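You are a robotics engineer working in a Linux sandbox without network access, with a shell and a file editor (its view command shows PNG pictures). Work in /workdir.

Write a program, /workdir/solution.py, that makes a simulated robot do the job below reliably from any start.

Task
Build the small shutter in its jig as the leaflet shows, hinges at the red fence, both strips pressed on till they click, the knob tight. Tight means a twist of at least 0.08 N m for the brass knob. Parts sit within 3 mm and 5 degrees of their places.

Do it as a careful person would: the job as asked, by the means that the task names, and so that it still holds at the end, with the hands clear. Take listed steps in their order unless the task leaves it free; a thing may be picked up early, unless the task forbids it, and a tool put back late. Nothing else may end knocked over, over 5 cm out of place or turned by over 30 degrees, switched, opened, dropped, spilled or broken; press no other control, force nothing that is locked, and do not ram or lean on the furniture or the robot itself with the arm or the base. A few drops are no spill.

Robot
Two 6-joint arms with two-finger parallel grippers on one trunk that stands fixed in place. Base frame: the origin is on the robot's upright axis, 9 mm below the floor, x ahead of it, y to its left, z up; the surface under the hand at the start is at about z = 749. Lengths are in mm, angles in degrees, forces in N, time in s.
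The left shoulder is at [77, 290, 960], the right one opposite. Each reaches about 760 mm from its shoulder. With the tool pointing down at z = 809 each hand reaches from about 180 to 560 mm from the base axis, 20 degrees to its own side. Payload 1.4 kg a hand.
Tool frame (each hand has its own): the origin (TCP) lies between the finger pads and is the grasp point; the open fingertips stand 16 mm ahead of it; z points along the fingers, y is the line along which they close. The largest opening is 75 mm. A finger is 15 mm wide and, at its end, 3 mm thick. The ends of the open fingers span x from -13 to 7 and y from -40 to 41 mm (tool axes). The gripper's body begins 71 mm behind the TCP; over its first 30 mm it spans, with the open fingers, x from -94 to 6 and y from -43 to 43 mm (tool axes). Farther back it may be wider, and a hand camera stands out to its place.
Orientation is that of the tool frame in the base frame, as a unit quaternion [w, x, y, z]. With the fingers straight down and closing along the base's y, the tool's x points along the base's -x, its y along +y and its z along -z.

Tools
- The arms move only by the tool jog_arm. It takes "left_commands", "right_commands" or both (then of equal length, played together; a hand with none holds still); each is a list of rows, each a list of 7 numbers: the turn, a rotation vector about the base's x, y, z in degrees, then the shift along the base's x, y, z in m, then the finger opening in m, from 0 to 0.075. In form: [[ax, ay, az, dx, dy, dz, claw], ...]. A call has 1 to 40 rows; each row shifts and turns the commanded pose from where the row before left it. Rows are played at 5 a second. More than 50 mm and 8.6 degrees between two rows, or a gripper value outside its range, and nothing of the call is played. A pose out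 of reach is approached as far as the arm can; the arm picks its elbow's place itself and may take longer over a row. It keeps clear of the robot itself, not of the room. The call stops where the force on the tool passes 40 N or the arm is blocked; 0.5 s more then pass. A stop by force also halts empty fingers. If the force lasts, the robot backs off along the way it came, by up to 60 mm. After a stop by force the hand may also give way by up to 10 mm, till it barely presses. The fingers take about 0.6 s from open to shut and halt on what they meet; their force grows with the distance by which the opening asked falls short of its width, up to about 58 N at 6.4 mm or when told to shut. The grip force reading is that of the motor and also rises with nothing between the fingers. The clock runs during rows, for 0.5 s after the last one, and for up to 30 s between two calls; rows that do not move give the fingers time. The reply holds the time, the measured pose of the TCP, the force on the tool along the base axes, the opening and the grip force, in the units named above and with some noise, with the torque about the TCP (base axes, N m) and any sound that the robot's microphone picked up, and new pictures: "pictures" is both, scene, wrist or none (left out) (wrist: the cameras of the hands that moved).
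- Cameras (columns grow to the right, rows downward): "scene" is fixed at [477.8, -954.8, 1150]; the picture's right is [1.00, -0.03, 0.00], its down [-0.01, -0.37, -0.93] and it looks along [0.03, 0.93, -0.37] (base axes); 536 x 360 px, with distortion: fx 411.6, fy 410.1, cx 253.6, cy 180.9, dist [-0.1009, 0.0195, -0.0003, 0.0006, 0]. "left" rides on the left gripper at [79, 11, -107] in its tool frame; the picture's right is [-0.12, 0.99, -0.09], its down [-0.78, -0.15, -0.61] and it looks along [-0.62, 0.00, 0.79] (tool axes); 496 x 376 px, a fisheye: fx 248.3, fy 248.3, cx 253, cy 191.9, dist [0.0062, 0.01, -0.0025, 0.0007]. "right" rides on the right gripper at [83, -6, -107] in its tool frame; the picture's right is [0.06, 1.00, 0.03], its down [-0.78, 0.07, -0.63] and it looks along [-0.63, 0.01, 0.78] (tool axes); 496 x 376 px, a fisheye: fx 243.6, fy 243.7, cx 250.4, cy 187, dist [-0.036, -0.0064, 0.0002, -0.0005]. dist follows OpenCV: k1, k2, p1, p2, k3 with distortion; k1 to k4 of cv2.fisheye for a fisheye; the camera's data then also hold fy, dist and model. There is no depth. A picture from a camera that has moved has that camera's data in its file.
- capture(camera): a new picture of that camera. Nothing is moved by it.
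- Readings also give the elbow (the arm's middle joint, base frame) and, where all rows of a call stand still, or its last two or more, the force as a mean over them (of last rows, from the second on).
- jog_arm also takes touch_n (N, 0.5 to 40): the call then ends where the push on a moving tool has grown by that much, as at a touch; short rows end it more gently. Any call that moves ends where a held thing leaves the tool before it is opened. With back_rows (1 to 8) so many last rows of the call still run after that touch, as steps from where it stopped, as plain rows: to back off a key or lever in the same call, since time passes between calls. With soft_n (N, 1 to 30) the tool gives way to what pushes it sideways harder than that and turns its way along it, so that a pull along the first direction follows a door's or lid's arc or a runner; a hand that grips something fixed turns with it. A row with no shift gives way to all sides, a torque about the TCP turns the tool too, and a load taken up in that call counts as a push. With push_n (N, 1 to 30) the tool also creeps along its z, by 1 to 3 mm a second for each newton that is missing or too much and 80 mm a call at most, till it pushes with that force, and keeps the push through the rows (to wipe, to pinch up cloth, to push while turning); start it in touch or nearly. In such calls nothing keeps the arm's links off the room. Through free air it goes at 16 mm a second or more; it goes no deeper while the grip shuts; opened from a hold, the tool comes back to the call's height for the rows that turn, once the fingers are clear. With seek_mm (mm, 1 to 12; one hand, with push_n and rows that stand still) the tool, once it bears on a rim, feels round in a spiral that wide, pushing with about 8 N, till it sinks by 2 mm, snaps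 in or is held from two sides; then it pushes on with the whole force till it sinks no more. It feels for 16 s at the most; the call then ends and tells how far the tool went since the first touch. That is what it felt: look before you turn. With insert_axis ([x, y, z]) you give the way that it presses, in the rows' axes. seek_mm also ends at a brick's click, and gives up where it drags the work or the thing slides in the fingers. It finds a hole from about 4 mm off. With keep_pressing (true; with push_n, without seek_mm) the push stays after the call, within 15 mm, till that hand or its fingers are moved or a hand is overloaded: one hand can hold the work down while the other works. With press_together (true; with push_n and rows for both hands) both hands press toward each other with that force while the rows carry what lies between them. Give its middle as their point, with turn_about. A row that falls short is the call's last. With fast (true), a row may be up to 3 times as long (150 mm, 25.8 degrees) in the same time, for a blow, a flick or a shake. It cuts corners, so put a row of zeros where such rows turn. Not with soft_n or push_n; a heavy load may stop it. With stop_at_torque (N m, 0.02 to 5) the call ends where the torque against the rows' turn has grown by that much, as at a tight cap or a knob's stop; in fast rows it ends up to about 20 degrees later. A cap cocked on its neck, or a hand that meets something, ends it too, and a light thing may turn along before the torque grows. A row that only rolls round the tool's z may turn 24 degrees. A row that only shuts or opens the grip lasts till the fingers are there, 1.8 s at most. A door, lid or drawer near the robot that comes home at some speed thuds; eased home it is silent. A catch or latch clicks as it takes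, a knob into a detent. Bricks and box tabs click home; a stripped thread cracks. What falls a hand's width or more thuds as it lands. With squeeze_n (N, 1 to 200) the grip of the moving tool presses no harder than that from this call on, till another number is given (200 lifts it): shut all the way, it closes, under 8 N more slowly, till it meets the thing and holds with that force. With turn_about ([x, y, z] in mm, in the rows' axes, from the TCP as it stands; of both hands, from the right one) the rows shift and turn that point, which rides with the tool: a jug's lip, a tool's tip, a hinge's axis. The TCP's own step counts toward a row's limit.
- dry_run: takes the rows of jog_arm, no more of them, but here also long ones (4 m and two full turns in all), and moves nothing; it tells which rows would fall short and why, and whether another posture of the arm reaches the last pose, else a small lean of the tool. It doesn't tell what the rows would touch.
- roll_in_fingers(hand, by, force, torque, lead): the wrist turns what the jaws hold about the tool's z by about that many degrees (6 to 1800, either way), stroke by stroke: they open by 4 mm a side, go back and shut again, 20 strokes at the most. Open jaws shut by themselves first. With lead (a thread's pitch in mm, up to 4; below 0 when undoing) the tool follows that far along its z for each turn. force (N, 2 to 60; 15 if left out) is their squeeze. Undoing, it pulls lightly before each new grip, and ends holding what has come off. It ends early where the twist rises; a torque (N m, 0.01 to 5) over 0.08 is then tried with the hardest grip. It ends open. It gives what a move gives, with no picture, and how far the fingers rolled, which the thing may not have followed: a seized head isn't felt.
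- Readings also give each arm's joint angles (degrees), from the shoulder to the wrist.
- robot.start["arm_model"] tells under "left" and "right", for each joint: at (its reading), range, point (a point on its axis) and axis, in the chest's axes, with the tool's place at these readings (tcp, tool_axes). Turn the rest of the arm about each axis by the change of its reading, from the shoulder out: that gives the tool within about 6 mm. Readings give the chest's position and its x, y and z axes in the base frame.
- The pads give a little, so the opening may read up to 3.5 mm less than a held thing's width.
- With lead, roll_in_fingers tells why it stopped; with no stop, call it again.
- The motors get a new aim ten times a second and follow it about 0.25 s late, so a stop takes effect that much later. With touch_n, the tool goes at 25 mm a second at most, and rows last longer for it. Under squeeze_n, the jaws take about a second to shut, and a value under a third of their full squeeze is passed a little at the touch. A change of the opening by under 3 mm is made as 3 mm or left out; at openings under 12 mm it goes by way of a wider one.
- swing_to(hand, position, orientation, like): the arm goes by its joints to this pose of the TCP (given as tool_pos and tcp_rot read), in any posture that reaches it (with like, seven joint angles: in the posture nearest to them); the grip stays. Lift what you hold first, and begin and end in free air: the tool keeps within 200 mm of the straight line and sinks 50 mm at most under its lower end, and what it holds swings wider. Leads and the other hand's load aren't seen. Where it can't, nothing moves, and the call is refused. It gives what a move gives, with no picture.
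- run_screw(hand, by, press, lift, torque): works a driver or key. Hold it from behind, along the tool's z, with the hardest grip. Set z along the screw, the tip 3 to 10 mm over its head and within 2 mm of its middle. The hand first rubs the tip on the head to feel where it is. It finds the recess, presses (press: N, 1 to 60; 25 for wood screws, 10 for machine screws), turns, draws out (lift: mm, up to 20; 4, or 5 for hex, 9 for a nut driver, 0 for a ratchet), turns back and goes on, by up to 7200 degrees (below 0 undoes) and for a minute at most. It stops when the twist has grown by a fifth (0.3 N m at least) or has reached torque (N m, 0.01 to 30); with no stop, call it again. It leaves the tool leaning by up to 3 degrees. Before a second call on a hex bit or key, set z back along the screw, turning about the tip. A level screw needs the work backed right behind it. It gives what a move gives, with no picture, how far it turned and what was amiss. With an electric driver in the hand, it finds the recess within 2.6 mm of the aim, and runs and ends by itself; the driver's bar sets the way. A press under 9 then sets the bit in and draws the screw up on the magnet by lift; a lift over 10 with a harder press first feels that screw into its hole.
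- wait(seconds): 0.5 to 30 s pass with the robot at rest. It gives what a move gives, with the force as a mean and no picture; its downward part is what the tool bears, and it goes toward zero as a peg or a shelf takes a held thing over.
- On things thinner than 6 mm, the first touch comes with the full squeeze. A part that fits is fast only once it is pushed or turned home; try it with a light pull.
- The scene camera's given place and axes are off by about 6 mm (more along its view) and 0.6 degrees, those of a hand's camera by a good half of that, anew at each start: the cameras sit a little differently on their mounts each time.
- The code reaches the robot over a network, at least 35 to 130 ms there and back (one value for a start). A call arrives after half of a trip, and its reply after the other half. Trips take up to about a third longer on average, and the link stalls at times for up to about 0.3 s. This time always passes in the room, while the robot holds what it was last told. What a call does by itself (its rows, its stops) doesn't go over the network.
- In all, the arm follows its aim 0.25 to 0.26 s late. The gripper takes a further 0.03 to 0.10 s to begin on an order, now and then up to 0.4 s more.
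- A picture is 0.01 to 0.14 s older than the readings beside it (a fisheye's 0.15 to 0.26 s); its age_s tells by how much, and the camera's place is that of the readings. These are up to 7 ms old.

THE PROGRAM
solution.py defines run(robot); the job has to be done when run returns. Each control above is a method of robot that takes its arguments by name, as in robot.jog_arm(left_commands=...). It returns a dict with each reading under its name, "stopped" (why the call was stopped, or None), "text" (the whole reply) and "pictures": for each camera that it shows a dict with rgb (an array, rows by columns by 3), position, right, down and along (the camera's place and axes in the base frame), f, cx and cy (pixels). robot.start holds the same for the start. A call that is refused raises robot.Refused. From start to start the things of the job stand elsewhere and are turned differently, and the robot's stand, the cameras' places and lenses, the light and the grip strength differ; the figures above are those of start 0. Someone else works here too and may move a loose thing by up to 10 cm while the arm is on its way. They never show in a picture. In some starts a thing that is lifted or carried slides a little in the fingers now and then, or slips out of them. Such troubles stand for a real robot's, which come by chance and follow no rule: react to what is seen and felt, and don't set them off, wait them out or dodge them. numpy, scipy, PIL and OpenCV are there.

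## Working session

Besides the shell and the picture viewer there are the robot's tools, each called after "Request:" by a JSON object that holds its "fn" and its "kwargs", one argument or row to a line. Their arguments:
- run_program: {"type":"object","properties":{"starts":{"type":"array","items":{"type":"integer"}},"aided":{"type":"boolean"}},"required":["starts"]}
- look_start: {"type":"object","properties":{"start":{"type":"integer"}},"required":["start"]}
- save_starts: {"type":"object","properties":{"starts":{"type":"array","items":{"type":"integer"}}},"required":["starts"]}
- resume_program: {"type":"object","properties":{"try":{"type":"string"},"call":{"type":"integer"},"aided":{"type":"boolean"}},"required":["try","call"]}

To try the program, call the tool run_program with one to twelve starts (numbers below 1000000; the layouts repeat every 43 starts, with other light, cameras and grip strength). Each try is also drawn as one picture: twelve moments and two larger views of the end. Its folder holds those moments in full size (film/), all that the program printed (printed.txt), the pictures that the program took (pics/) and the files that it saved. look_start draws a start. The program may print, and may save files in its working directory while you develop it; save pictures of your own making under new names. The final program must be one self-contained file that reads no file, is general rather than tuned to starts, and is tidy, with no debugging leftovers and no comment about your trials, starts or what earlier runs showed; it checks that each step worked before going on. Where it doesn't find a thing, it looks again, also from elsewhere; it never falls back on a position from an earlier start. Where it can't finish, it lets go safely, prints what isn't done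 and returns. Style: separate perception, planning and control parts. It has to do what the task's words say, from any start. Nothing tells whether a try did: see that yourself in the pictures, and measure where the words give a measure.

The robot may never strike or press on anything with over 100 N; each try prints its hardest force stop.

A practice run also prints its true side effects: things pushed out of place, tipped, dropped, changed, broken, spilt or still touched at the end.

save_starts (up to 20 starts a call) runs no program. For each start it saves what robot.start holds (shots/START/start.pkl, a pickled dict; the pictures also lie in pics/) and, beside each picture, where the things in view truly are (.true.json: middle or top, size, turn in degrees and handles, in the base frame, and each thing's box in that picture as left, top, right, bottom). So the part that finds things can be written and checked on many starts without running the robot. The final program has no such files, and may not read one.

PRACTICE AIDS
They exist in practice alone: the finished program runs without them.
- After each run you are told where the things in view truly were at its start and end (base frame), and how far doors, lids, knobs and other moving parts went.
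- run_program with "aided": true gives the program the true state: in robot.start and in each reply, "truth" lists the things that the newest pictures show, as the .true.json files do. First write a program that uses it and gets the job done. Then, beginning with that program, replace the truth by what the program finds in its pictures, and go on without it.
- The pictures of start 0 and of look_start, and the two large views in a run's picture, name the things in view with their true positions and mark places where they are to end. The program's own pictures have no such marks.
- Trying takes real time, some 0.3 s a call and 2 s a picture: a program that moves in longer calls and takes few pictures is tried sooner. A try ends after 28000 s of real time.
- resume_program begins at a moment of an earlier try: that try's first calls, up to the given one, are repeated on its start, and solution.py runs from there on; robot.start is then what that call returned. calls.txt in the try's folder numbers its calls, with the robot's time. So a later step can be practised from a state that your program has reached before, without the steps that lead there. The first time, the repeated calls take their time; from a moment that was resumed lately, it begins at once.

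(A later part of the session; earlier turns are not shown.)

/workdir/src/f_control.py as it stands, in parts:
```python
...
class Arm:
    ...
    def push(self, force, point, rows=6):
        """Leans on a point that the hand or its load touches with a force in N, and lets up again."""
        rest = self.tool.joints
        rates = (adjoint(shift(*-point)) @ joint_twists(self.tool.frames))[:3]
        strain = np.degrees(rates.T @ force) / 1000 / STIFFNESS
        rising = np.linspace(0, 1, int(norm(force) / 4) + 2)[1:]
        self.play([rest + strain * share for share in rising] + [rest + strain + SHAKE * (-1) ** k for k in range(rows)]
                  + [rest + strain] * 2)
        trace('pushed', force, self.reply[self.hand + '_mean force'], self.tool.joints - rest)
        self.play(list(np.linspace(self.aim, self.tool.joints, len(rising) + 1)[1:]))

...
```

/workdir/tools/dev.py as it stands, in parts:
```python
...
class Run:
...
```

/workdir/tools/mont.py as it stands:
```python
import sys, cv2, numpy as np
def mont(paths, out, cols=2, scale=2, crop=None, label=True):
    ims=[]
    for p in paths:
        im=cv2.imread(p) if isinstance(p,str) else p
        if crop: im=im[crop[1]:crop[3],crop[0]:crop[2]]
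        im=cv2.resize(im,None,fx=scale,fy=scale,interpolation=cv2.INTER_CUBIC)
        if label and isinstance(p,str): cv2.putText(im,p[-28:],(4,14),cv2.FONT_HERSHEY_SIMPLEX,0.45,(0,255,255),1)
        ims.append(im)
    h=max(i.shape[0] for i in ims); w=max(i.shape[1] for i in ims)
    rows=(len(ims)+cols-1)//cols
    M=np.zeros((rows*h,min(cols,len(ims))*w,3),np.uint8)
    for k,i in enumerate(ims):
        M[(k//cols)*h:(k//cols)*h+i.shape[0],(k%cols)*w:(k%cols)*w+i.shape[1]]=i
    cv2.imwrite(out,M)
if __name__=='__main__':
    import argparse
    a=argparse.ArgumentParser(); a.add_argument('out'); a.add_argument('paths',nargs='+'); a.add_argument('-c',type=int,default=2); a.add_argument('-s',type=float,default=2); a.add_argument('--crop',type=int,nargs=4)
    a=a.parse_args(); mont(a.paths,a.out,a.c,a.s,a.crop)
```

```bash
cd /workdir && cat src/g_survey.py src/h_handling.py; for f in exp/b.py exp/c.py exp/d.py tools/devhooks.py tools/build.py tools/ed.py; do echo "## $f"; cat $f; done
```

```text
# ======================================================================================================================
# The job: getting to know the bench, then part after part
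# ======================================================================================================================


class Survey:
    """Moves the cameras about till the things that aren't known are found."""

    def __init__(self, scene, arms, start):
        self.scene, self.arms, self.finder = scene, arms, Finder(scene)
        joints = {hand: tool.joints for hand, tool in scene.tools.items()}
        self.views = [View(hand, start['pictures'][hand], joints, dict.fromkeys(HANDS, OPEN)) for hand in HANDS]
        for view in self.views:
            scene.calibrate_mount(view)
        self.lookouts = {hand: Lookout(scene, hand) for hand in HANDS}

    def look_from(self, hand, route):
        if route:
            self.arms[hand].travel(route, OPEN)
            self.views.append(self.arms[hand].look())
        return bool(route)

    def resume(self):
        """Returns the belief about the arms from older views to the present."""
        self.scene.enter(self.views[-1])

    def park(self, hand):
        """Takes an arm out of the other's way."""
        space, arm = Space(self.scene, hand), self.arms[hand]
        for inward in (-40, -25, -10, 0):
            joints = posture(hand, inward, 270, 970)
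            if space.room(joints, enough=40) >= 40 or not inward:
                if np.abs(joints - arm.tool.joints).max() > 3:
                    arm.travel(space.route(joints))
                return

    def first_look(self):
        """Finds the jig and the leaflet from high postures close to the trunk."""
        scene, leaflet = self.scene, self.scene.all('leaflet')[0]
        for inward, reach, height in ((0, 300, 985), (28, 320, 985), (15, 240, 985), (30, 260, 960), (12, 350, 965)):
            for hand in sorted(HANDS, key=lambda hand: abs(scene.tools[hand].pose[1, 3])):
                if self.look_from(hand, Space(scene, hand).route(posture(hand, inward, reach, height))):
                    scene.calibrate_mount(self.views[-1])
            if inward:
                before = scene.save()
                self.finder.jig(self.views)
                if scene.jig.found:
                    for view in self.views:
                        scene.track(view, [scene.jig])
                    self.finder.leaflet(self.views)
                if leaflet.found:
                    return self.resume()
                scene.restore(before)
        raise Trouble("the jig and the leaflet weren't found")

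    def cover(self, points, wanted, most):
        """Takes new views, with whichever hand is nearer, till each of the points was seen well enough."""
        seen, places = np.zeros(len(points)), []
        for _ in range(most):
            lacking = (wanted - seen).clip(0)
            if lacking.mean() < 0.1 * wanted:
                break
            side = np.average(np.tanh(points[:, 1] / 100), weights=lacking)
            for hand in HANDS[::1 if side > 0 else -1]:
                lookout = self.lookouts[hand]
                if self.look_from(hand, lookout.route(points, lacking, places)):
                    camera = self.scene.cameras[hand].pose
                    seen += lookout.worth(camera[None], points)[0]
                    places.append(camera[:3, 3])
                    break

    def bench(self):
        """Points on the part of the bench where the kit is laid out."""
        x, y = np.meshgrid(np.arange(-560, 561, 56.0), np.arange(-130, 300, 52.0))
        points = apply(self.scene.jig.pose, np.c_[x.ravel(), y.ravel(), 0 * x.ravel() + 20])
        return points[self.finder.unexplained(points)]

    def find_kit(self):
        scene, finder = self.scene, self.finder
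        self.first_look()
        for most in (10, 6, 6):
            first = len(self.views)
            self.cover(self.bench(), 1.3, most)
            for view in self.views[first:]:
                scene.track(view, [scene.jig])
            finder.leaflet(self.views)
            for _ in range(2):
                parts = [thing for thing in scene.all('stile', 'strip', 'rail') if not thing.found]
                if parts:
                    finder.parts(self.views, parts)
                if any(thing.found for thing in parts):
                    for view in self.views:
                        scene.track(view, [thing for thing in parts + [scene.jig] if thing.found])
            if not scene.all('rack')[0].found:
                finder.rack(self.views)
            if not scene.all('knob')[0].found:
                finder.knob(self.views)
            finder.rest()
            self.resume()
            missing = {thing.kind for thing in scene.things if not thing.found}
            trace('!survey', len(self.views), missing)
            if not missing:
                return


LYING = np.array([1.0, 1.0, 0.15, 0.1, 0.05, 0.4])
IN_FINGERS = np.array([0.7, 0.15, 0.7, 0.6, 0.7, 0.2])
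SEATED = np.array([0.3, 0.3, 0.2, 0.3, 0.1, 0.1])


def level_frame(pose):
    """A frame at a pose whose z points up and whose x lies under the pose's own."""
    return shift(*pose[:3, 3]) @ turn('z', np.degrees(np.arctan2(pose[1, 0], pose[0, 0])))


class Handling:
    """Takes, carries and puts things, with a look before and after each move."""

    def __init__(self, scene, arms, survey):
        self.scene, self.arms, self.survey = scene, arms, survey

    def look(self, hand, but=None):
        """A new view, tied to the jig and to what sits in it."""
        scene, view = self.scene, self.arms[hand].look()
        fixed = [thing for thing in scene.known() if thing.parent is scene.jig and thing.kind not in FITTINGS]
        matches = scene.track(view, [scene.jig] + [thing for thing in fixed if thing is not but])
        trace('fixed', ' '.join('%d/%d' % (m.seen, m.total) for m in matches.values()))
        return view

    def sight(self, hand, thing):
        """Looks whether a thing is where it is believed to be, or near it."""
        scene, view = self.scene, self.look(hand, thing)
        held = isinstance(thing.parent, Tool)
        spread, frame = (IN_FINGERS, thing.parent.pose) if held else (LYING, level_frame(thing.pose))
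        before, best, was = scene.save(), None, thing.local
        for factor in (1, 7):
            scene.restore(before)
            scene.loosen(thing, spread * np.where(spread > 0.3, factor, 1), frame)
            match = scene.track(view, [thing])[thing]
            trace('sight', thing.kind, factor, match.counts, to_twist(inv(was) @ thing.local))
            if not best or match.score > best[0].score + 4:
                best = match, scene.save()
        scene.restore(best[1])
        return best[0]

    def hover(self, hold, pose, backs, opening=None):
        """Travels to the farthest of the given distances back from a hold that the arm can take."""
        arm, space = self.arms[hold.hand], Space(self.scene, hold.hand)
        for back in backs:
            joints = arm.tool.joints_for(hold.tool(pose, back))
            if joint_room(joints) > 1 and space.room(joints, opening, 8) >= 8:
                break
        arm.travel(space.route(arm.reaching(hold.tool(pose, back)), opening), opening)

    def take(self, thing, hold):
        scene, arm = self.scene, self.arms[hold.hand]
        self.survey.park(OTHER[hold.hand])
        self.hover(hold, thing.pose, (90, 60, hold.rise), OPEN)
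        self.sight(hold.hand, thing)
        arm.settle(hold.tool(thing.pose, hold.depth + 14), 2.0, hold.opening)
        self.sight(hold.hand, thing)
        arm.settle(hold.tool(thing.pose, hold.depth + 8), 1.5)
        arm.glide(hold.tool(thing.pose))
        trace('down', to_twist(inv(hold.tool(thing.pose)) @ arm.tool.pose))
        gap = arm.grip(0)
        trace('gripped', gap, hold.width, to_twist(inv(hold.tool(thing.pose)) @ arm.tool.pose))
        self.clasp(thing, hold)
        arm.glide(shift(*thing.pose[:3, :3] @ hold.way * hold.rise) @ arm.tool.pose, stride=8)

    def clasp(self, thing, hold):
        """Takes in that the fingers have shut on a thing, which centres it and turns it parallel to the pads."""
        scene, tool = self.scene, self.scene.tools[hold.hand]
        scene.attach(thing, tool)
        thing.local = from_twist(to_twist(thing.local @ hold.grasp) * [1, 0, 1, 0, 1, 0]) @ inv(hold.grasp)
        scene.loosen(thing, [0.5, 0.4, 0.5, 1.0, 0.7, 0.5], tool.pose)

    def post_watcher(self, hand, thing, poses, postures):
        """Brings a hand to where it sees a thing at the poses, past the other arm in the given postures."""
        spine = np.outer(np.linspace(-1, 1, 7), [thing.half[0] + 8, 0, 0])
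        points = np.vstack([apply(pose, spine) for pose in poses])
        route = self.survey.lookouts[hand].route(points, others=postures)
        if route:
            self.arms[hand].travel(route, OPEN)
        return [hand] if route else []

    def line_up(self, thing, hold, local, eyes):
        """Brings a held thing to a pose in the jig's frame."""
        scene, arm = self.scene, self.arms[hold.hand]
        for _ in range(3):
            arm.settle(scene.jig.pose @ local @ inv(thing.local), 1.3)
            for hand in eyes:
                self.sight(hand, thing)
            error = self.offset(thing, local)
            trace('lined', error, scene.spread(thing, scene.jig))
            if norm(error * [1, 1, 0.3, 0.3, 1, 2]) < 1.5:
                break

    def offset(self, thing, local):
        return to_twist(inv(self.scene.jig.pose @ local) @ thing.pose)

    def let_go(self, thing, hold, clear=14):
        arm = self.arms[hold.hand]
        arm.grip(hold.opening)
        arm.glide(shift(*thing.pose[:3, :3] @ hold.way * (hold.depth + clear)) @ arm.tool.pose, stride=8)

    def pass_on(self, thing, giving, taking):
        scene, giver, taker = self.scene, self.arms[giving.hand], self.arms[taking.hand]
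        giving.grasp = inv(thing.local)
        self.hover(giving, giving.pose, [0])
        giver.settle(giving.tool(giving.pose), 5)
        self.hover(taking, thing.pose, [45], taking.opening)
        taker.settle(taking.tool(thing.pose, 30), 3)
        taker.glide(taking.tool(thing.pose), stride=5)
        trace('taken', taker.grip(0), to_twist(inv(taking.tool(thing.pose)) @ taker.tool.pose))
        self.clasp(thing, taking)
        self.let_go(thing, giving, 30)
        scene.loosen(thing, [2, 0, 2, 0, 1.5, 0], taker.tool.pose)
        self.survey.park(giving.hand)

    def insert(self, thing, hold, seat, lean=0, last=0):
        scene, arm = self.scene, self.arms[hold.hand]
        options = seat.locals(scene.scale)
        alike = inv(options[0]) @ min(options, key=lambda local: norm(to_twist(inv(hold.pose) @ scene.jig.pose @ local)))
        scene.relabel(thing, inv(alike))
        local, hold.way, hold.grasp = options[0], np.array([0, 0, 1]), inv(thing.local)
        path = [local @ shift(z=seat.depth + 8), local]
        if thing.kind == 'slat':
            path = [local @ shift(x, 0, z - 11.5) @ turn('x', -lean) @ shift(z=11.5) @ turn('y', pitch)
                    for x, z, pitch in ((-3.5, 43, 5), (-3.5, 29, 5), (4.5, 28, 5), (4.5, max(19, last), 2), (0, last, 0))]
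        self.hover(hold, scene.jig.pose @ path[0], (25, 12, 0))
        postures = [arm.reaching(hold.tool(scene.jig.pose @ path[-1]))]
        eyes = self.post_watcher(OTHER[hold.hand], thing, [thing.pose, scene.jig.pose @ local], postures) + [hold.hand]
        for hand in eyes:
            self.sight(hand, thing)
        self.line_up(thing, hold, path[0], eyes)
        arm.glide(*[scene.jig.pose @ step @ inv(thing.local) for step in path[1:]])
        trace('!inserted', self.offset(thing, local), arm.reply[hold.hand + '_contact_force'], arm.tool.gap)
        if not last:
            arm.push(-4 * (scene.jig.pose @ local)[:3, 2], thing.pose[:3, 3])
            trace('!pushed', self.offset(thing, local))
        scene.attach(thing, scene.jig)
        self.let_go(thing, hold)
        scene.put(thing, scene.jig, local, [1, 1, 2, 1, 1, 0.5])
        for hand in eyes:
            self.sight(hand, thing)
        trace('!seated', seat.name, self.offset(thing, local))
        scene.constrain(thing, scene.jig, local, SEATED)
        seat.thing = thing
        self.survey.park(OTHER[hold.hand])
## exp/b.py
def run(robot):
    scene, arms, survey = revive(robot, '012_start16'); H = Handling(scene, arms, survey)
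    arm = arms['left']; s = scene.scale; t0 = arm.tool.pose
    arm.glide(shift(z=30) @ t0, 10)
    R = turn('z', 0) @ FINGERS_DOWN
    def at(x, z):
        o = [scene.jig.pose @ shift(x*s, -STILE_Y*s, (JIG_FLOOR+STILE_TOP+7)*s + z) @ turn('z', a) @ FINGERS_DOWN @ shift(z=-16) for a in range(0, 360, 30)]
        return max(o, key=lambda p: joint_room(arm.tool.joints_for(p)) - abs(arm.tool.joints_for(p)[5])/5)
    def rep(tag, p):
        r = arm.reply; fr = joint_frames('left', arm.tool.joints); J = adjoint(shift(*-fr[6][:3,3])) @ joint_twists(fr)
        F = r.get('left_mean force', r['left_contact_force'])
        trace('!' + tag, to_twist(inv(p) @ arm.tool.pose)[:3], F, 'dq', arm.tool.joints - arm.aim, 'tau', J[:3].T @ F * .0573 + J[3:].T @ r['left_wrist_torque'])
    arm.travel([arm.reaching(at(-112, 45))], 0)
    arm.settle(at(-112, 10))
    for z in (0, -5, -10, -15, -20, -26, -32, -40):
        q = arm.reaching(at(-112, z))
        if not arm.play([q] * 3): break
        rep('p%d' % z, at(-112, 0))
    arm.travel([arm.reaching(at(-112, 50)), arm.reaching(at(112, 50))])
    arm.settle(at(112, 6))
    for n in (5, 12, 20, 30):
        arm.play([arm.aim] * 8, push_n=n); rep('n%d' % n, at(112, 0))
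    arm.play([arm.aim] * 3); rep('after', at(112, 0))
    arm.travel([arm.reaching(at(112, 60))]); rep('up', at(112, 60))
    arm.settle(at(0, 45), opening=45)
    arm.glide(at(0, 12))
    arm.take(robot.roll_in_fingers(hand='left', by=1800, force=30, torque=0.15, lead=0.8))
    print(arm.reply['text'][-400:]); rep('rolled', at(0, 12))
    arm.take(robot.roll_in_fingers(hand='left', by=720, force=30, torque=0.15, lead=0.8))
    rep('rolled', at(0, 12))
    arm.look()
## exp/c.py
def run(robot):
    scene = Scene(robot.start); arms = {hand: Arm(robot, scene, hand) for hand in HANDS}
    rng = np.random.default_rng(1); out = []
    for h in sorted(HANDS, key=lambda hand: -abs(scene.tools[hand].pose[1, 3])): arms[h].travel([posture(h, 0, 290, 960)])
    for h in HANDS:
        arm = arms[h]
        for k in range(7):
            while True:
                a = rng.uniform([-15, 250, 830, -15, -30, -90], [15, 380, 850, 35, 30, 90]); q0 = posture(h, *a)
                if joint_room(q0) > 10 and joint_room(backward(h, shift(z=-22) @ forward(h, q0))) > 8: break
            P0 = forward(h, q0); path = lambda n: backward(h, shift(z=-22 * np.array(n)) @ P0); q1 = path([1.])[0]
            ff = LAG * np.clip((q1 - q0) / 0.25, -1, 1); alt = lambda n: ((-1.) ** np.arange(n))[:, None] * SHAKE
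            lin = lambda n: np.arange(1, n + 1) / n; ease = np.sin(lin(8) * np.pi / 2) ** 2
            S = {'ff': list(path(lin(5)) + ff) + [q1 + ff, q1], 'none': list(path(lin(5))) + [q1],
                 'ffhold': list(path(ease) + ff) + [q1 + ff], 'half': list(path(ease) + .5 * ff) + [q1 + .5 * ff],
                 'd1': list(path(ease) + alt(8)) + list(q1 + alt(2) * .8) + [q1],
                 'd1.4': list(path(ease) + 1.4 * alt(8)) + list(q1 + alt(4) * [[1.3], [1.1], [.9], [.7]]) + [q1],
                 'halfd': list(path(ease) + .5 * ff + .7 * alt(8)) + list(q1 + .3 * ff + alt(2) * .7) + [q1]}
            arm.travel([q0])
            for name, rows in S.items():
                arm.settle(arm.tool.frames_at(q0)[6], 0.8); e0 = arm.tool.joints - q0
                arm.play(rows); out.append((h, name, q0, q1, e0, arm.tool.joints - q1))
        arm.travel([posture(h, 0, 290, 960)])
    import pickle; pickle.dump(out, open('out.pkl', 'wb'))
## exp/d.py
def run(robot):
    scene, arms, survey = revive(robot, '012_start16', 123); H = Handling(scene, arms, survey)
    for seat, (lean, last) in zip(leaflet_steps()[4:12], [(0, 0), (0, 0), (0, 17), (0, 23), (8, 17), (14, 21), (20, 22), (28, 22)]):
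        t = min([t for t in scene.all('slat') if t.parent is not scene.jig], key=lambda t: t.pose[1, 3])
        keep = seat.nominal; seat.nominal = keep @ shift(z=last - 11.5) @ turn('x', -lean) @ shift(z=11.5 - last)
        m = Transfer(scene, t, seat).best(); seat.nominal = keep
        H.take(t, m.take)
        if m.passing: H.pass_on(t, *m.passing)
        H.insert(t, m.put, seat, lean, last)
## tools/devhooks.py


# ---- dev only
import pickle as _pk, time as _time, traceback as _tb
np.set_printoptions(precision=2, suppress=True, linewidth=200)
_LOG = SimpleNamespace(lines=[], calls=[], shots=[], snaps={}, scene=None, t=0)
def _fmt(x):
    if isinstance(x, (float, np.floating)): return '%.2f' % x
    return str(x)
def trace(*a):
    s = '%d|%.0f ' % (len(_LOG.calls), _LOG.t) + ' '.join(map(_fmt, a))
    _LOG.lines.append(s)
    if str(a[0]).startswith('!'): print(s)
def snap(sc):
    ix = {id(n): k for k, n in enumerate(sc.nodes)}
    nodes = []
    for n in sc.nodes:
        d = {k: v for k, v in vars(n).items() if k not in ('scene', 'parent', 'shape', 'cache', 'block', 'seat')}
        d['parent'] = ix.get(id(n.parent)); nodes.append(d)
    return dict(scale=sc.scale, doubt=sc.doubt.astype(np.float32), nodes=nodes, leaflet=sc.all('leaflet')[0].shape.half[0], grey=dict(sc.grey))
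class _Rec:
    def __init__(s, robot): s._r = robot; s.start = robot.start; s.Refused = robot.Refused
    def __getattr__(s, name):
        def call(**kw):
            if _LOG.calls and (_LOG.calls[-1][0] == 'capture' or name == 'capture'): _LOG.snaps[len(_LOG.calls)] = snap(_LOG.scene)
            r = getattr(s._r, name)(**kw)
            _LOG.t = r.get('time_s', _LOG.t)
            _LOG.calls.append((name, kw, {k: v for k, v in r.items() if k != 'pictures'}))
            odd = {k: v for k, v in r.items() if not k.startswith(('left_', 'right_', 'chest', 'time_s', 'text', 'pictures', 'truth')) and v and 'allow a turn' not in k}
            if odd: trace('reply', name, odd)
            if name == 'capture' and _LOG.scene is not None:
                _LOG.shots.append((len(_LOG.calls), kw['camera'], _LOG.snaps.get(len(_LOG.calls) - 1) or snap(_LOG.scene)))
            return r
        return call
_scene_init = Scene.__init__
def _init(self, start):
    _scene_init(self, start); _LOG.scene = self; _LOG.start = start
Scene.__init__ = _init
_run = run
def run(robot):
    t0 = _time.process_time()
    try:
        _run(_Rec(robot))
    except Exception:
        trace('!crash', _tb.format_exc()[-900:])
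    finally:
        print('calls', len(_LOG.calls), 'pics', len(_LOG.shots), 'cpu %.0f' % (_time.process_time() - t0))
        open('trace.txt', 'w').write('\n'.join(_LOG.lines) + '\n')
        _pk.dump(dict(start=_LOG.start, calls=_LOG.calls, shots=_LOG.shots, snaps=_LOG.snaps, end=snap(_LOG.scene)), open('log.pkl', 'wb'))

def revive(robot, name, call=None):
    d = _pk.load(open('/workdir/runs/%s/log.pkl' % name, 'rb')); sc = Scene(d['start'])
    d = d['end'] if call is None else d['snaps'][call] if 'snaps' in d else [x for x in d['shots'] if x[0] > call][0][2]
    sc.scale = d['scale']; sc.doubt = d['doubt'].astype(float); sc.grey = d['grey']
    for n, f in zip(sc.nodes, d['nodes']):
        vars(n).update(f); n.parent = None if f['parent'] is None else sc.nodes[f['parent']]
    sc.all('leaflet')[0].shape = leaflet_shape(d['leaflet'])
    arms = {hand: Arm(robot, sc, hand) for hand in HANDS}
    arms['left'].take(robot.start)
    for a in arms.values(): a.aim = a.tool.joints; a.opening = 0 if any(t.parent is a.tool for t in sc.things) else a.tool.gap
    keep, sc.calibrate_mount = sc.calibrate_mount, lambda v: None
    robot.start = dict(robot.start, pictures=_pk.load(open('/workdir/runs/%s/log.pkl' % name, 'rb'))['start']['pictures'])
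    survey = Survey(sc, arms, robot.start); survey.views = []; sc.calibrate_mount = keep
    return sc, arms, survey
## tools/build.py
"""build.py [exp.py|final]"""
import sys,glob,ast,re
src=''.join(open(f).read() for f in sorted(glob.glob('/workdir/src/[a-x]_*.py')))
arg=sys.argv[1] if len(sys.argv)>1 else None
if arg=='final':
    lines=src.split('\n'); drop=set()
    for n in ast.walk(ast.parse(src)):
        if isinstance(n,ast.Expr) and isinstance(n.value,ast.Call) and getattr(n.value.func,'id','')=='trace': drop|=set(range(n.lineno-1,n.end_lineno))
    src='\n'.join(l for k,l in enumerate(lines) if k not in drop)
    assert 'trace' not in src
else:
    if arg: src+='\n\n'+open(arg).read()
    src+=open('/workdir/tools/devhooks.py').read()
compile(src,'solution.py','exec')
open('/workdir/solution.py','w').write(src); print(len(src.split('\n')),'lines')
## tools/ed.py
import glob
def sub(f,a,b,n=1):
    p=glob.glob(f'/workdir/src/{f}_*.py')[0]; s=open(p).read(); assert s.count(a)>=1,('missing',a[:60]); assert n!=1 or s.count(a)==1,('multi',a[:60]); open(p,'w').write(s.replace(a,b))
def span(f,a,z,b):
    p=glob.glob(f'/workdir/src/{f}_*.py')[0]; s=open(p).read(); assert s.count(a)==1,('count',s.count(a),a); i=s.index(a); j=s.index(z,i+len(a)) if z else len(s); open(p,'w').write(s[:i]+b+s[j:])
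```

```bash
cd /workdir && sed -i "s/self.hand + '_mean force'/self.hand + '_contact_force'/" src/f_control.py && python3 tools/build.py exp/d.py && cat tools/dev.py tools/ov.py tools/lay.py; cat /tmp/t2.py; tail -40 runs/017_start16/trace.txt
```

```text
1912 lines
import os; os.environ["OPENBLAS_NUM_THREADS"]="1"
import sys,glob,pickle,time,os
sys.path.insert(0,'/workdir/tools')
for _f in sorted(glob.glob('/workdir/src/[a-x]_*.py')): exec(compile(open(_f).read(),_f,'exec'))
from mont import mont
np.set_printoptions(precision=2,suppress=True,linewidth=170)
def survey_views(path):
    log=pickle.load(open(path,'rb')); st=log[0][1]; V=[]
    def mk(h,r,p): return View(h,p,{k:read_joints(k,r) for k in HANDS},{k:r[k+'_finger_gap'] for k in HANDS})
    V=[mk(h,st,st['pictures'][h]) for h in HANDS]
    for e in log[1:]:
        if e[0]=='go': r=e[4]
        if e[0]=='shot': V.append(mk(e[1],r,e[4]['pictures'][e[1]]))
    return st,V
def overlay(sc,v,things=None,k=2,text=''):
    sv=sc.save(); e=sc.outline(v,things or sc.known()); sc.restore(sv)
    im=cv2.resize(v.picture['rgb'][...,::-1],None,fx=k,fy=k,interpolation=cv2.INTER_CUBIC)
    cv2.drawContours(im,cv2.findContours(cv2.resize(v.clear,None,fx=k,fy=k),cv2.RETR_LIST,cv2.CHAIN_APPROX_SIMPLE)[0],-1,(255,0,255),1)
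    if len(e.pixels):
        o,s=v.steps_across(e,e.pixels); ok=((np.abs(o)<1.1)&(s>0)).any(1)
        for p,g in zip(e.pixels,ok): cv2.circle(im,tuple(np.round(((p+.5)*k-.5)*4).astype(int)),5,(255,0,0) if g else (0,0,255),-1,cv2.LINE_AA,2)
    cv2.putText(im,text,(4,16),0,.55,(0,255,255),2)
    return im
def yaw(T): return np.degrees(np.arctan2(T[1,0],T[0,0]))
def rectify(sc,v,T,xr,yr,k=4,grid=10):
    a,b=np.meshgrid(np.arange(xr[0],xr[1],1/k),np.arange(yr[1],yr[0],-1/k)); cam=sc.enter(v)
    im=resample(np.ascontiguousarray(v.picture['rgb'][...,::-1]),sc.lenses[v.hand].project(apply(inv(cam)@T,np.dstack([a,b,0*a])*sc.scale)),cv2.INTER_CUBIC)
    for x in range(-1000,1000,grid):
        for y in range(-1000,1000,grid):
            i,j=int(round((yr[1]-y)*k)),int(round((x-xr[0])*k))
            if 0<=i<im.shape[0] and 0<=j<im.shape[1]:
                big=x%(5*grid)==0 and y%(5*grid)==0; cv2.circle(im,(j,i),2 if big else 1,(0,0,255) if big else (255,0,0),-1)
                if big: cv2.putText(im,f'{x},{y}',(j+3,i-3),0,.4,(0,255,255))
    return im

def trace(*a): pass
def alltruth(s):
    log=pickle.load(open(f'/workdir/runs/010_start{s}/log.pkl','rb')); T={}
    for e in log:
        for t in e[-1].get('truth',[]): T[(t['name'],tuple(t['centre']))]=t
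    return list(T.values())
import json
def unsnap(sc,d):
    sc.scale=d['scale']; sc.doubt=d['doubt'].astype(float); sc.grey=d['grey']
    for n,f in zip(sc.nodes,d['nodes']):
        vars(n).update(f); n.parent=None if f['parent'] is None else sc.nodes[f['parent']]
    sc.all('leaflet')[0].shape=leaflet_shape(d['leaflet']); return sc
class Run:
    def __init__(s,name):
        s.dir=sorted(glob.glob(f'/workdir/runs/*{name}'))[-1]; vars(s).update(pickle.load(open(s.dir+'/log.pkl','rb')))
    def scene(s,call=None):
        return unsnap(Scene(s.start), s.end if call is None else [x for x in s.shots if x[0]>=call][0][2])
    def after(s,call):
        return unsnap(Scene(s.start), s.snaps.get(call,s.end))
    def view(s,call):
        call,h,_=[x for x in s.shots if x[0]>=call][0]
        r=[c[2] for c in s.calls[:call] if 'time_s' in c[2]]; r=r[-1] if r else s.start
        f=sorted(glob.glob(f'{s.dir}/pics/*.png'),key=lambda f:int(os.path.basename(f).split('_')[0]))[-len(s.shots):][[x[0] for x in s.shots].index(call)]; assert h in f; p=json.load(open(f[:-3]+'json')); p['rgb']=cv2.imread(f)[...,::-1].copy()
        v=View(h,p,{k:read_joints(k,r) for k in HANDS},{k:r[k+'_finger_gap'] for k in HANDS}); v.call=call; return v
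    def views(s,a=0,b=1e9):
        V=[View(h,s.start['pictures'][h],{k:read_joints(k,s.start) for k in HANDS},dict.fromkeys(HANDS,75.)) for h in HANDS] if a==0 else []
        for v in V: v.call=0
        return V+[s.view(x[0]) for x in s.shots if a<=x[0]<=b]
"""ov.py run call call ... : belief after each picture drawn over it (prefix b = before, r = raw)"""
exec(open('/workdir/tools/dev.py').read())
R=Run(sys.argv[1]); ims=[]; k=float(os.environ.get('K',1.5))
for a in sys.argv[2:]:
    v=R.view(int(a.lstrip('br'))); sc=R.scene(v.call) if a[0]=='b' else R.after(v.call)
    ims.append(cv2.resize(v.picture['rgb'][...,::-1],None,fx=k,fy=k,interpolation=cv2.INTER_CUBIC) if a[0]=='r' else overlay(sc,v,[t for t in sc.known() if t.kind not in('leaflet','rest')],k,a))
mont(ims,'/workdir/view/o.png',int(os.environ.get('C',2)),1)
from truth import start as _start
_L=pickle.load(open('/workdir/layouts.pkl','rb'))
_FIX={0:(437,10,-83),2:(494,187,-58),22:(467,49,-88),13:(489,170,-76),36:(502,-40,-93),40:(505,-50,-89),14:(440,120,-75),15:(486,-126,-98),29:(481,-52,-103)}
def layout(s):
    d=_L[s]; sc=Scene(_start(s)); sc.scale=d['scale']; sc.table.local=shift(z=d['z'])
    J=shift(*_FIX[s][:2])@turn('z',_FIX[s][2]) if s in _FIX else d['jig']; J=shift(*J[:2,3])@turn('z',yaw(J)); sc.put(sc.jig,sc.table,J,np.zeros(6))
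    for t in d['truth']:
        k={'louver slat':'slat','brass knob':'knob','slat rack':'rack'}.get(t['name'],t['name']); P=shift(*t['centre'][:2])@turn('z',t['yaw'])
        if 'leaflet' in k:
            L=sc.all('leaflet')[0]; w=t['size'][0]/2; L.shape=leaflet_shape(w/sc.scale); sc.put(L,sc.table,P@shift(y=-.458*w),np.zeros(6)); continue
        c=[x for x in sc.things if x.kind==k and not x.found]
        if not c: continue
        if k in('slat','cross rail','rack'): P=P@turn('z',90)
        sc.put(c[0],sc.table,P@shift(z=c[0].half[2]+{'slat':5.7}.get(k,13*('strip' in k))),np.zeros(6))
    Finder(sc).rest(); return sc
def draw(sc,extra=(),k=.4,text=''):
    im=np.full((int(750*k),int(1500*k),3),255,np.uint8); f=lambda P:np.int32(np.c_[750-P[:,1],900-P[:,0]]*k)
    for b,c in [(t.body(),(0,120,0) if t.kind not in FITTINGS else (0,90,160)) for t in sc.known()]+[(b,(255,0,0)) for b in extra]:
        cv2.polylines(im,[cv2.convexHull(f(apply(b[1],b[0].points)))],True,c,1,cv2.LINE_AA)
    for h in HANDS:
        for r in (485,635): cv2.circle(im,f(SHOULDER[h][None])[0],int(r*k),(200,200,200),1,cv2.LINE_AA)
    cv2.putText(im,text,(4,16),0,.55,(0,0,255),2); return im
exec(open('/workdir/tools/dev.py').read()); exec(open('/workdir/tools/lay.py').read())
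def desc(h):
    z=h.grasp[:3,2]; x=h.grasp[:3,0]; tip=apply(h.grasp,[0,0,16])
    return '%s%+d/%+d'%(h.hand[0],round(np.degrees(np.arcsin(-x@h.way))),round(tip[0]*np.sign(x[0])))
for s in map(int,sys.argv[1:]):
    sc=layout(s); t0=time.time(); o=[]
    for seat in leaflet_steps():
        txt=''
        for it in range(4):
            c=[t for t in sc.all(seat.kind) if t.parent is not sc.jig]
            if seat.kind=='slat': c=sorted(c,key=lambda t:t.pose[1,3])[:1]
            ms=[(Transfer(sc,t,seat).best(),t) for t in c]; ms=[m for m in ms if m[0]]
            if not ms:
                t=c[0]; d=t.pose[:3,3]-SHOULDER['left' if t.pose[1,3]>0 else 'right']; txt+='NONE(r%d a%d)'%(norm(d[:2]),(yaw(t.pose)-np.degrees(np.arctan2(d[1],d[0]))+90)%180-90); break
            m,t=min(ms,key=lambda x:x[0].cost); txt+=(desc(m.take) if m.cost>3 and not m.passing else m.take.hand[0])+('~' if m.passing else '')+('' if m.seated else '>')
            if m.seated: break
            sc.put(t,sc.table,inv(sc.table.pose)@m.put.pose,np.zeros(6))
        sc.put(t,sc.jig,seat.locals(sc.scale)[0],np.zeros(6)); o.append(txt)
    print(s,' '.join(o[:2]),'|',' '.join(o[2:4]),'|',' '.join(o[4:12]),'|',' '.join(o[12:14]),'|',o[14],'%.0fs'%(time.time()-t0),'' if sc.all('leaflet')[0].found else 'noleaf',flush=True)
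22|314 sight slat 1 [ 0.    0.   17.   15.41] [ 0.35  1.1   1.72 -0.42  0.56  0.6 ]
22|314 sight slat 7 [ 0.    0.   17.   16.73] [ 0.4   1.06  4.   -1.02 -0.17  0.58]
23|314 fixed 50/126 140/185 145/168 68/77 61/87
23|314 sight slat 1 [22.    9.    2.    1.91] [ 0.63 -0.66 -0.67  0.31  0.31 -0.38]
23|314 sight slat 7 [22.   15.32  3.    2.  ] [ 0.65 -0.62 -1.08  0.16  0.29 -0.36]
24|318 settle right 1.91 [-0.28  0.03  0.04 -0.09 -0.15 -0.4 ]
25|320 settle right 1.88 [-0.   -0.17 -0.24  0.33 -0.04 -0.31]
26|323 settle right 0.74 [ 0.15  0.02 -0.08  0.01  0.14 -0.  ]
27|323 fixed 60/146 171/219 153/179 32/33 50/68
27|323 sight slat 1 [19.   18.84  4.    2.45] [ 0.04 -0.1   0.7  -0.05 -1.48 -0.17]
27|323 sight slat 7 [19.   18.93  4.    2.77] [ 0.    0.12  1.15  0.59 -2.3   0.04]
28|323 fixed 45/120 120/160 154/177 58/61 60/85
28|323 sight slat 1 [22.   15.89  2.    1.  ] [ 0.11 -0.04 -0.04  0.03  0.09 -0.09]
28|323 sight slat 7 [22.   15.95  2.    1.  ] [ 0.02 -0.17  0.75  0.31  0.84 -0.  ]
28|323 lined [-0.6   0.66 -0.02 -0.18 -1.31 -0.04] [0.5  0.33 1.12 0.8  0.93 0.25]
29|326 settle right 1.65 [ 0.05 -0.02  0.37 -0.28 -0.19 -0.41]
30|328 settle right 0.83 [ 0.06 -0.05 -0.11  0.25  0.13  0.19]
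31|328 fixed 66/157 170/221 153/180 31/32 50/68
31|328 sight slat 1 [17.   16.17  3.    1.01] [ 0.27  0.06 -0.33  0.01 -0.54 -0.05]
31|328 sight slat 7 [17.   15.68  3.    1.97] [ 3.72  0.13 -0.28  0.37 -1.38  0.02]
32|328 fixed 38/117 115/157 152/177 57/61 57/86
32|328 sight slat 1 [22.   15.98  2.    1.  ] [-0.04 -0.03 -0.02 -0.09  0.09 -0.05]
32|328 sight slat 7 [22.   15.99  2.    1.  ] [-0.09 -0.2   1.03  0.16  0.57  0.  ]
32|328 lined [-0.04  0.86  0.35 -0.28 -0.47 -0.18] [0.5  0.31 1.04 0.74 0.93 0.24]
33|334 !inserted [ 0.22  0.22 -0.2   0.1  -0.19 -0.15] [-0.5, 0.6, 0.7] 3.60
34|337 !crash Traceback (most recent call last):
  File "solution.py", line 1890, in run
    _run(_Rec(robot))
    ~~~~^^^^^^^^^^^^^
  File "solution.py", line 1847, in run
    H.insert(t, m.put, seat, lean, last)
    ~~~~~~~~^^^^^^^^^^^^^^^^^^^^^^^^^^^^
  File "solution.py", line 1826, in insert
    arm.push(-4 * (scene.jig.pose @ local)[:3, 2], thing.pose[:3, 3])
    ~~~~~~~~^^^^^^^^^^^^^^^^^^^^^^^^^^^^^^^^^^^^^^^^^^^^^^^^^^^^^^^^^
  File "solution.py", line 1575, in push
    trace('pushed', force, self.reply[self.hand + '_mean force'], self.tool.joints - rest)
                           ~~~~~~~~~~^^^^^^^^^^^^^^^^^^^^^^^^^^^
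KeyError: 'right_mean force'
```

Request:
{"fn": "resume_program", "kwargs": {
  "try": "012_start16",
  "call": 122,
  "aided": true
}}

```text
start 16: the program ran to its end; ended at 868 s after 253 calls; force stops 0; side effects: none; picture: runs/018_start16/film.png
truly, at the start (base frame, mm): hinged stile middle [435.0, -230.0, 755.0], turned -164.0 degrees; studded stile middle [393.0, -153.0, 760.0], turned -160.0 degrees; cross rail middle [395.0, 381.0, 745.0], turned 19.0 degrees; cross rail middle [556.0, 395.0, 745.0], turned -54.0 degrees; louver slat middle [238.0, 495.0, 757.0], turned -81.0 degrees; louver slat middle [243.0, 466.0, 757.0], turned -81.0 degrees; louver slat middle [247.0, 438.0, 757.0], turned -81.0 degrees; louver slat middle [252.0, 409.0, 757.0], turned -81.0 degrees; louver slat middle [256.0, 381.0, 757.0], turned -81.0 degrees; louver slat middle [261.0, 352.0, 757.0], turned -81.0 degrees; louver slat middle [266.0, 323.0, 757.0], turned -81.0 degrees; louver slat middle [270.0, 295.0, 757.0], turned -81.0 degrees; two-hole strip middle [542.0, -365.0, 755.0], turned -160.0 degrees; three-hole strip middle [514.0, -296.0, 755.0], turned -154.0 degrees; brass knob middle [472.0, 175.0, 750.0], turned 121.0 degrees; slat rack middle [254.0, 395.0, 746.0], turned -81.0 degrees
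truly, at the end (base frame, mm): hinged stile middle [444.0, 79.0, 764.0], turned -77.0 degrees; studded stile middle [287.0, 42.0, 769.0], turned -77.0 degrees; cross rail middle [333.0, 190.0, 768.0], turned 103.0 degrees; cross rail middle [395.0, -69.0, 768.0], turned -77.0 degrees; louver slat middle [341.0, 152.0, 762.0], turned -77.0 degrees; louver slat middle [349.0, 126.0, 762.0], turned -77.0 degrees; louver slat middle [355.0, 100.0, 762.0], turned -77.0 degrees; louver slat middle [360.0, 73.0, 762.0], turned -77.0 degrees; louver slat middle [366.0, 47.0, 762.0], turned -77.0 degrees; louver slat middle [374.0, 21.0, 762.0], turned -77.0 degrees; louver slat middle [380.0, -5.0, 762.0], turned -77.0 degrees; louver slat middle [387.0, -32.0, 762.0], turned -77.0 degrees; two-hole strip middle [542.0, -365.0, 755.0], turned -160.0 degrees; three-hole strip middle [514.0, -296.0, 755.0], turned -154.0 degrees; brass knob middle [472.0, 175.0, 750.0], turned 121.0 degrees; slat rack middle [254.0, 397.0, 746.0], turned -81.0 degrees
27|324 !inserted [-0.65 -0.36  0.24  0.18 -0.05 -0.1 ] [-1.8, -0.1, 0.2] 3.60
29|327 !pushed [ 0.49  0.59  0.68  0.3  -0.08 -0.17]
33|330 !seated slat 1 from the right [-1.28 -0.6  -0.28  0.36 -0.15  0.01]
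66|424 !inserted [ 0.11  1.15  0.03  0.07 -0.01 -0.14] [2.3, 0.1, 0.7] 3.60
68|427 !pushed [-0.6   2.14 -0.47  0.11  0.05 -0.1 ]
72|430 !seated slat 2 from the right [ 0.54 -0.22 -1.25  0.99 -0.46 -0.22]
102|519 !inserted [-0.53 -0.01 15.84  0.47  0.16 -0.17] [-1.8, -0.9, 0.4] 3.60
106|522 !seated slat 3 from the right [ 0.38 -0.51 -0.86  0.33 -0.25 -0.23]
138|612 !inserted [-0.95  1.33 22.79  0.3   0.23 -0.07] [-2.1, -1.4, 0.5] 3.60
142|616 !seated slat 4 from the right [-0.68 -0.16 -1.34  0.4  -0.15 -0.25]
177|714 !inserted [-1.85  1.58 16.35 -7.88  0.38  0.04] [-2.5, -1.8, 0.0] 3.60
181|717 !seated slat 5 from the right [-0.42  1.54 -0.43 -0.11 -0.25 -0.12]
199|760 !inserted [ -0.24   3.15  18.56 -13.55   0.23  -0.05] [-0.8, 0.0, -1.7] 3.60
203|764 !seated slat 6 from the right [ 0.11  0.72 -0.52  0.4   0.02 -0.14]
222|809 !inserted [  0.63   4.34  21.41 -20.15   0.19   0.05] [1.7, -0.8, -0.7] 3.60
226|813 !seated slat 7 from the right [-0.18  0.67 -0.91  0.4  -0.35 -0.14]
248|860 !inserted [ -0.6    5.99  21.11 -27.83  -0.18  -0.16] [1.2, -0.8, -0.8] 3.60
252|863 !seated slat 8 from the right [-1.43  0.42 -1.25  0.79 -0.37 -0.39]
calls 253 pics 72 cpu 25
```

View /workdir/start0/pics/000_scene.png

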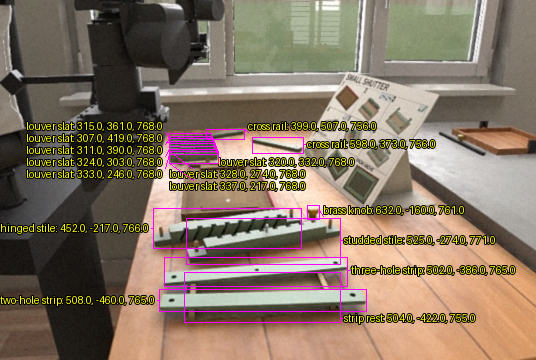

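View /workdir/runs/018_start16/film.png

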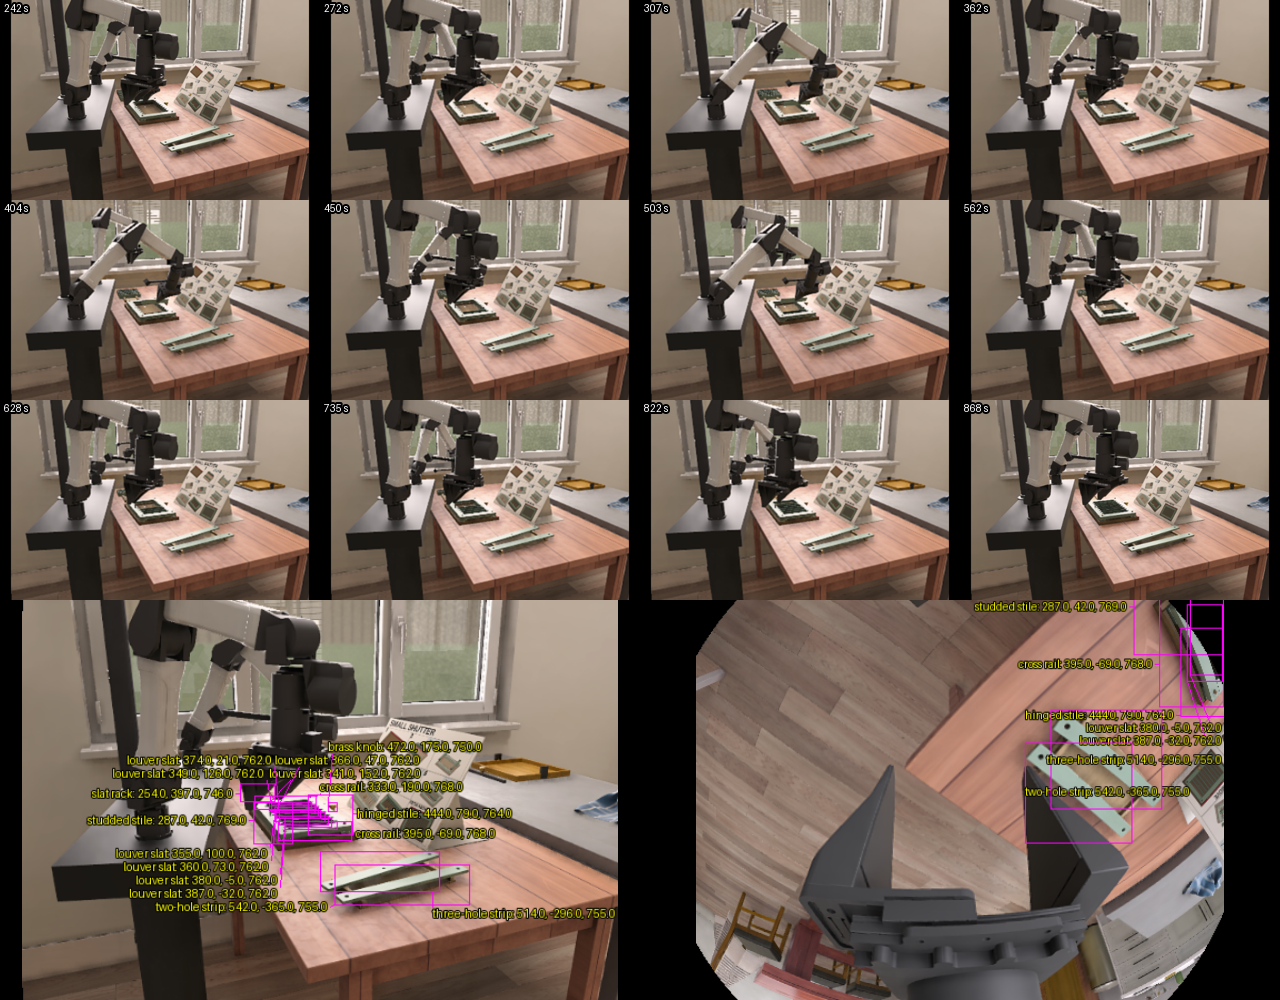

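```bash
cd /workdir && grep -n "reply\|stopped" runs/018_start16/trace.txt | head -20; python3 - <<'E'
exec(open('/workdir/tools/dev.py').read())
R=Run('018_start16')
for i,c in enumerate(R.calls):
    if 'truth' in c[2] and i>245:
        print(i,[(t['centre'],t.get('tilt')) for t in c[2]['truth'] if 'louver' in t['name']])
print(R.calls[-1][2]['text'])
print([ (i,c[0]) for i,c in enumerate(R.calls)][-8:])
E
```

```text
246 [([342.0, 137.0, 802.0], 7), ([349.0, 126.0, 762.0], 33), ([355.0, 100.0, 762.0], 33), ([360.0, 73.0, 762.0], 147), ([366.0, 47.0, 762.0], 147), ([374.0, 21.0, 762.0], 147), ([380.0, -5.0, 762.0], 147), ([387.0, -32.0, 762.0], 147)]
247 [([343.0, 146.0, 784.0], 2), ([349.0, 126.0, 762.0], 33), ([355.0, 100.0, 762.0], 33), ([360.0, 73.0, 762.0], 147), ([366.0, 47.0, 762.0], 147), ([374.0, 21.0, 762.0], 147), ([380.0, -5.0, 762.0], 147), ([387.0, -32.0, 762.0], 147)]
248 [([341.0, 152.0, 762.0], 33), ([349.0, 126.0, 762.0], 33), ([355.0, 100.0, 762.0], 33), ([360.0, 73.0, 762.0], 147), ([366.0, 47.0, 762.0], 147), ([374.0, 21.0, 762.0], 147), ([380.0, -5.0, 762.0], 147), ([387.0, -32.0, 762.0], 147)]
249 [([341.0, 152.0, 762.0], 33), ([349.0, 126.0, 762.0], 33), ([355.0, 100.0, 762.0], 33), ([360.0, 73.0, 762.0], 147), ([366.0, 47.0, 762.0], 147), ([374.0, 21.0, 762.0], 147), ([380.0, -5.0, 762.0], 147), ([387.0, -32.0, 762.0], 147)]
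250 [([341.0, 152.0, 762.0], 33), ([349.0, 126.0, 762.0], 33), ([355.0, 100.0, 762.0], 33), ([360.0, 73.0, 762.0], 147), ([366.0, 47.0, 762.0], 147), ([374.0, 21.0, 762.0], 147), ([380.0, -5.0, 762.0], 147), ([387.0, -32.0, 762.0], 147)]
251 [([341.0, 152.0, 762.0], 33), ([349.0, 126.0, 762.0], 33), ([355.0, 100.0, 762.0], 33), ([360.0, 73.0, 762.0], 147), ([366.0, 47.0, 762.0], 147), ([374.0, 21.0, 762.0], 147), ([380.0, -5.0, 762.0], 147), ([387.0, -32.0, 762.0], 147)]
252 [([341.0, 152.0, 762.0], 33), ([349.0, 126.0, 762.0], 33), ([355.0, 100.0, 762.0], 33), ([360.0, 73.0, 762.0], 147), ([366.0, 47.0, 762.0], 147), ([374.0, 21.0, 762.0], 147), ([380.0, -5.0, 762.0], 147), ([387.0, -32.0, 762.0], 147)]
time_s: 868.3
left_tool_pos: [342.4, 147.1, 827.3]
left_tcp_rot: [-0.017, -0.106, 0.994, 0.031]
left_contact_force: [1.8, -1.6, 0.1]
left_mean force: [1.74, -0.96, -0.4]
left_wrist_torque: [-0.02, 0.01, 0.01]
left_finger_gap: 18.7
left_gripper_force: 0.0
left_joint angles: [24.7, 29.6, 0.0, 103.5, 50.4, 92.0, 36.9]
left_elbow: [197.0, 236.9, 1190.0]
right_tool_pos: [271.8, -473.1, 974.3]
right_tcp_rot: [0.011, 0.336, 0.942, 0.001]
right_contact_force: [1.2, -0.8, 0.2]
right_mean force: [1.11, -0.4, 0.83]
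right_wrist_torque: [0.0, -0.03, 0.03]
right_finger_gap: 74.9
right_gripper_force: 0.0
right_joint angles: [-39.5, 8.8, 0.0, 96.1, 73.8, 89.5, -0.3]
right_elbow: [107.0, -338.2, 1221.2]
right joints allow a turn about the tool's z of: [120.0, -120.0]
chest position: [-0.0, 0.0, 960.0]
chest axes: [[1.0, 0.0, 0.0], [0.0, 1.0, 0.0], [0.0, 0.0, 1.0]]
[(245, 'capture'), (246, 'capture'), (247, 'jog_arm'), (248, 'jog_arm'), (249, 'jog_arm'), (250, 'capture'), (251, 'capture'), (252, 'jog_arm')]
```

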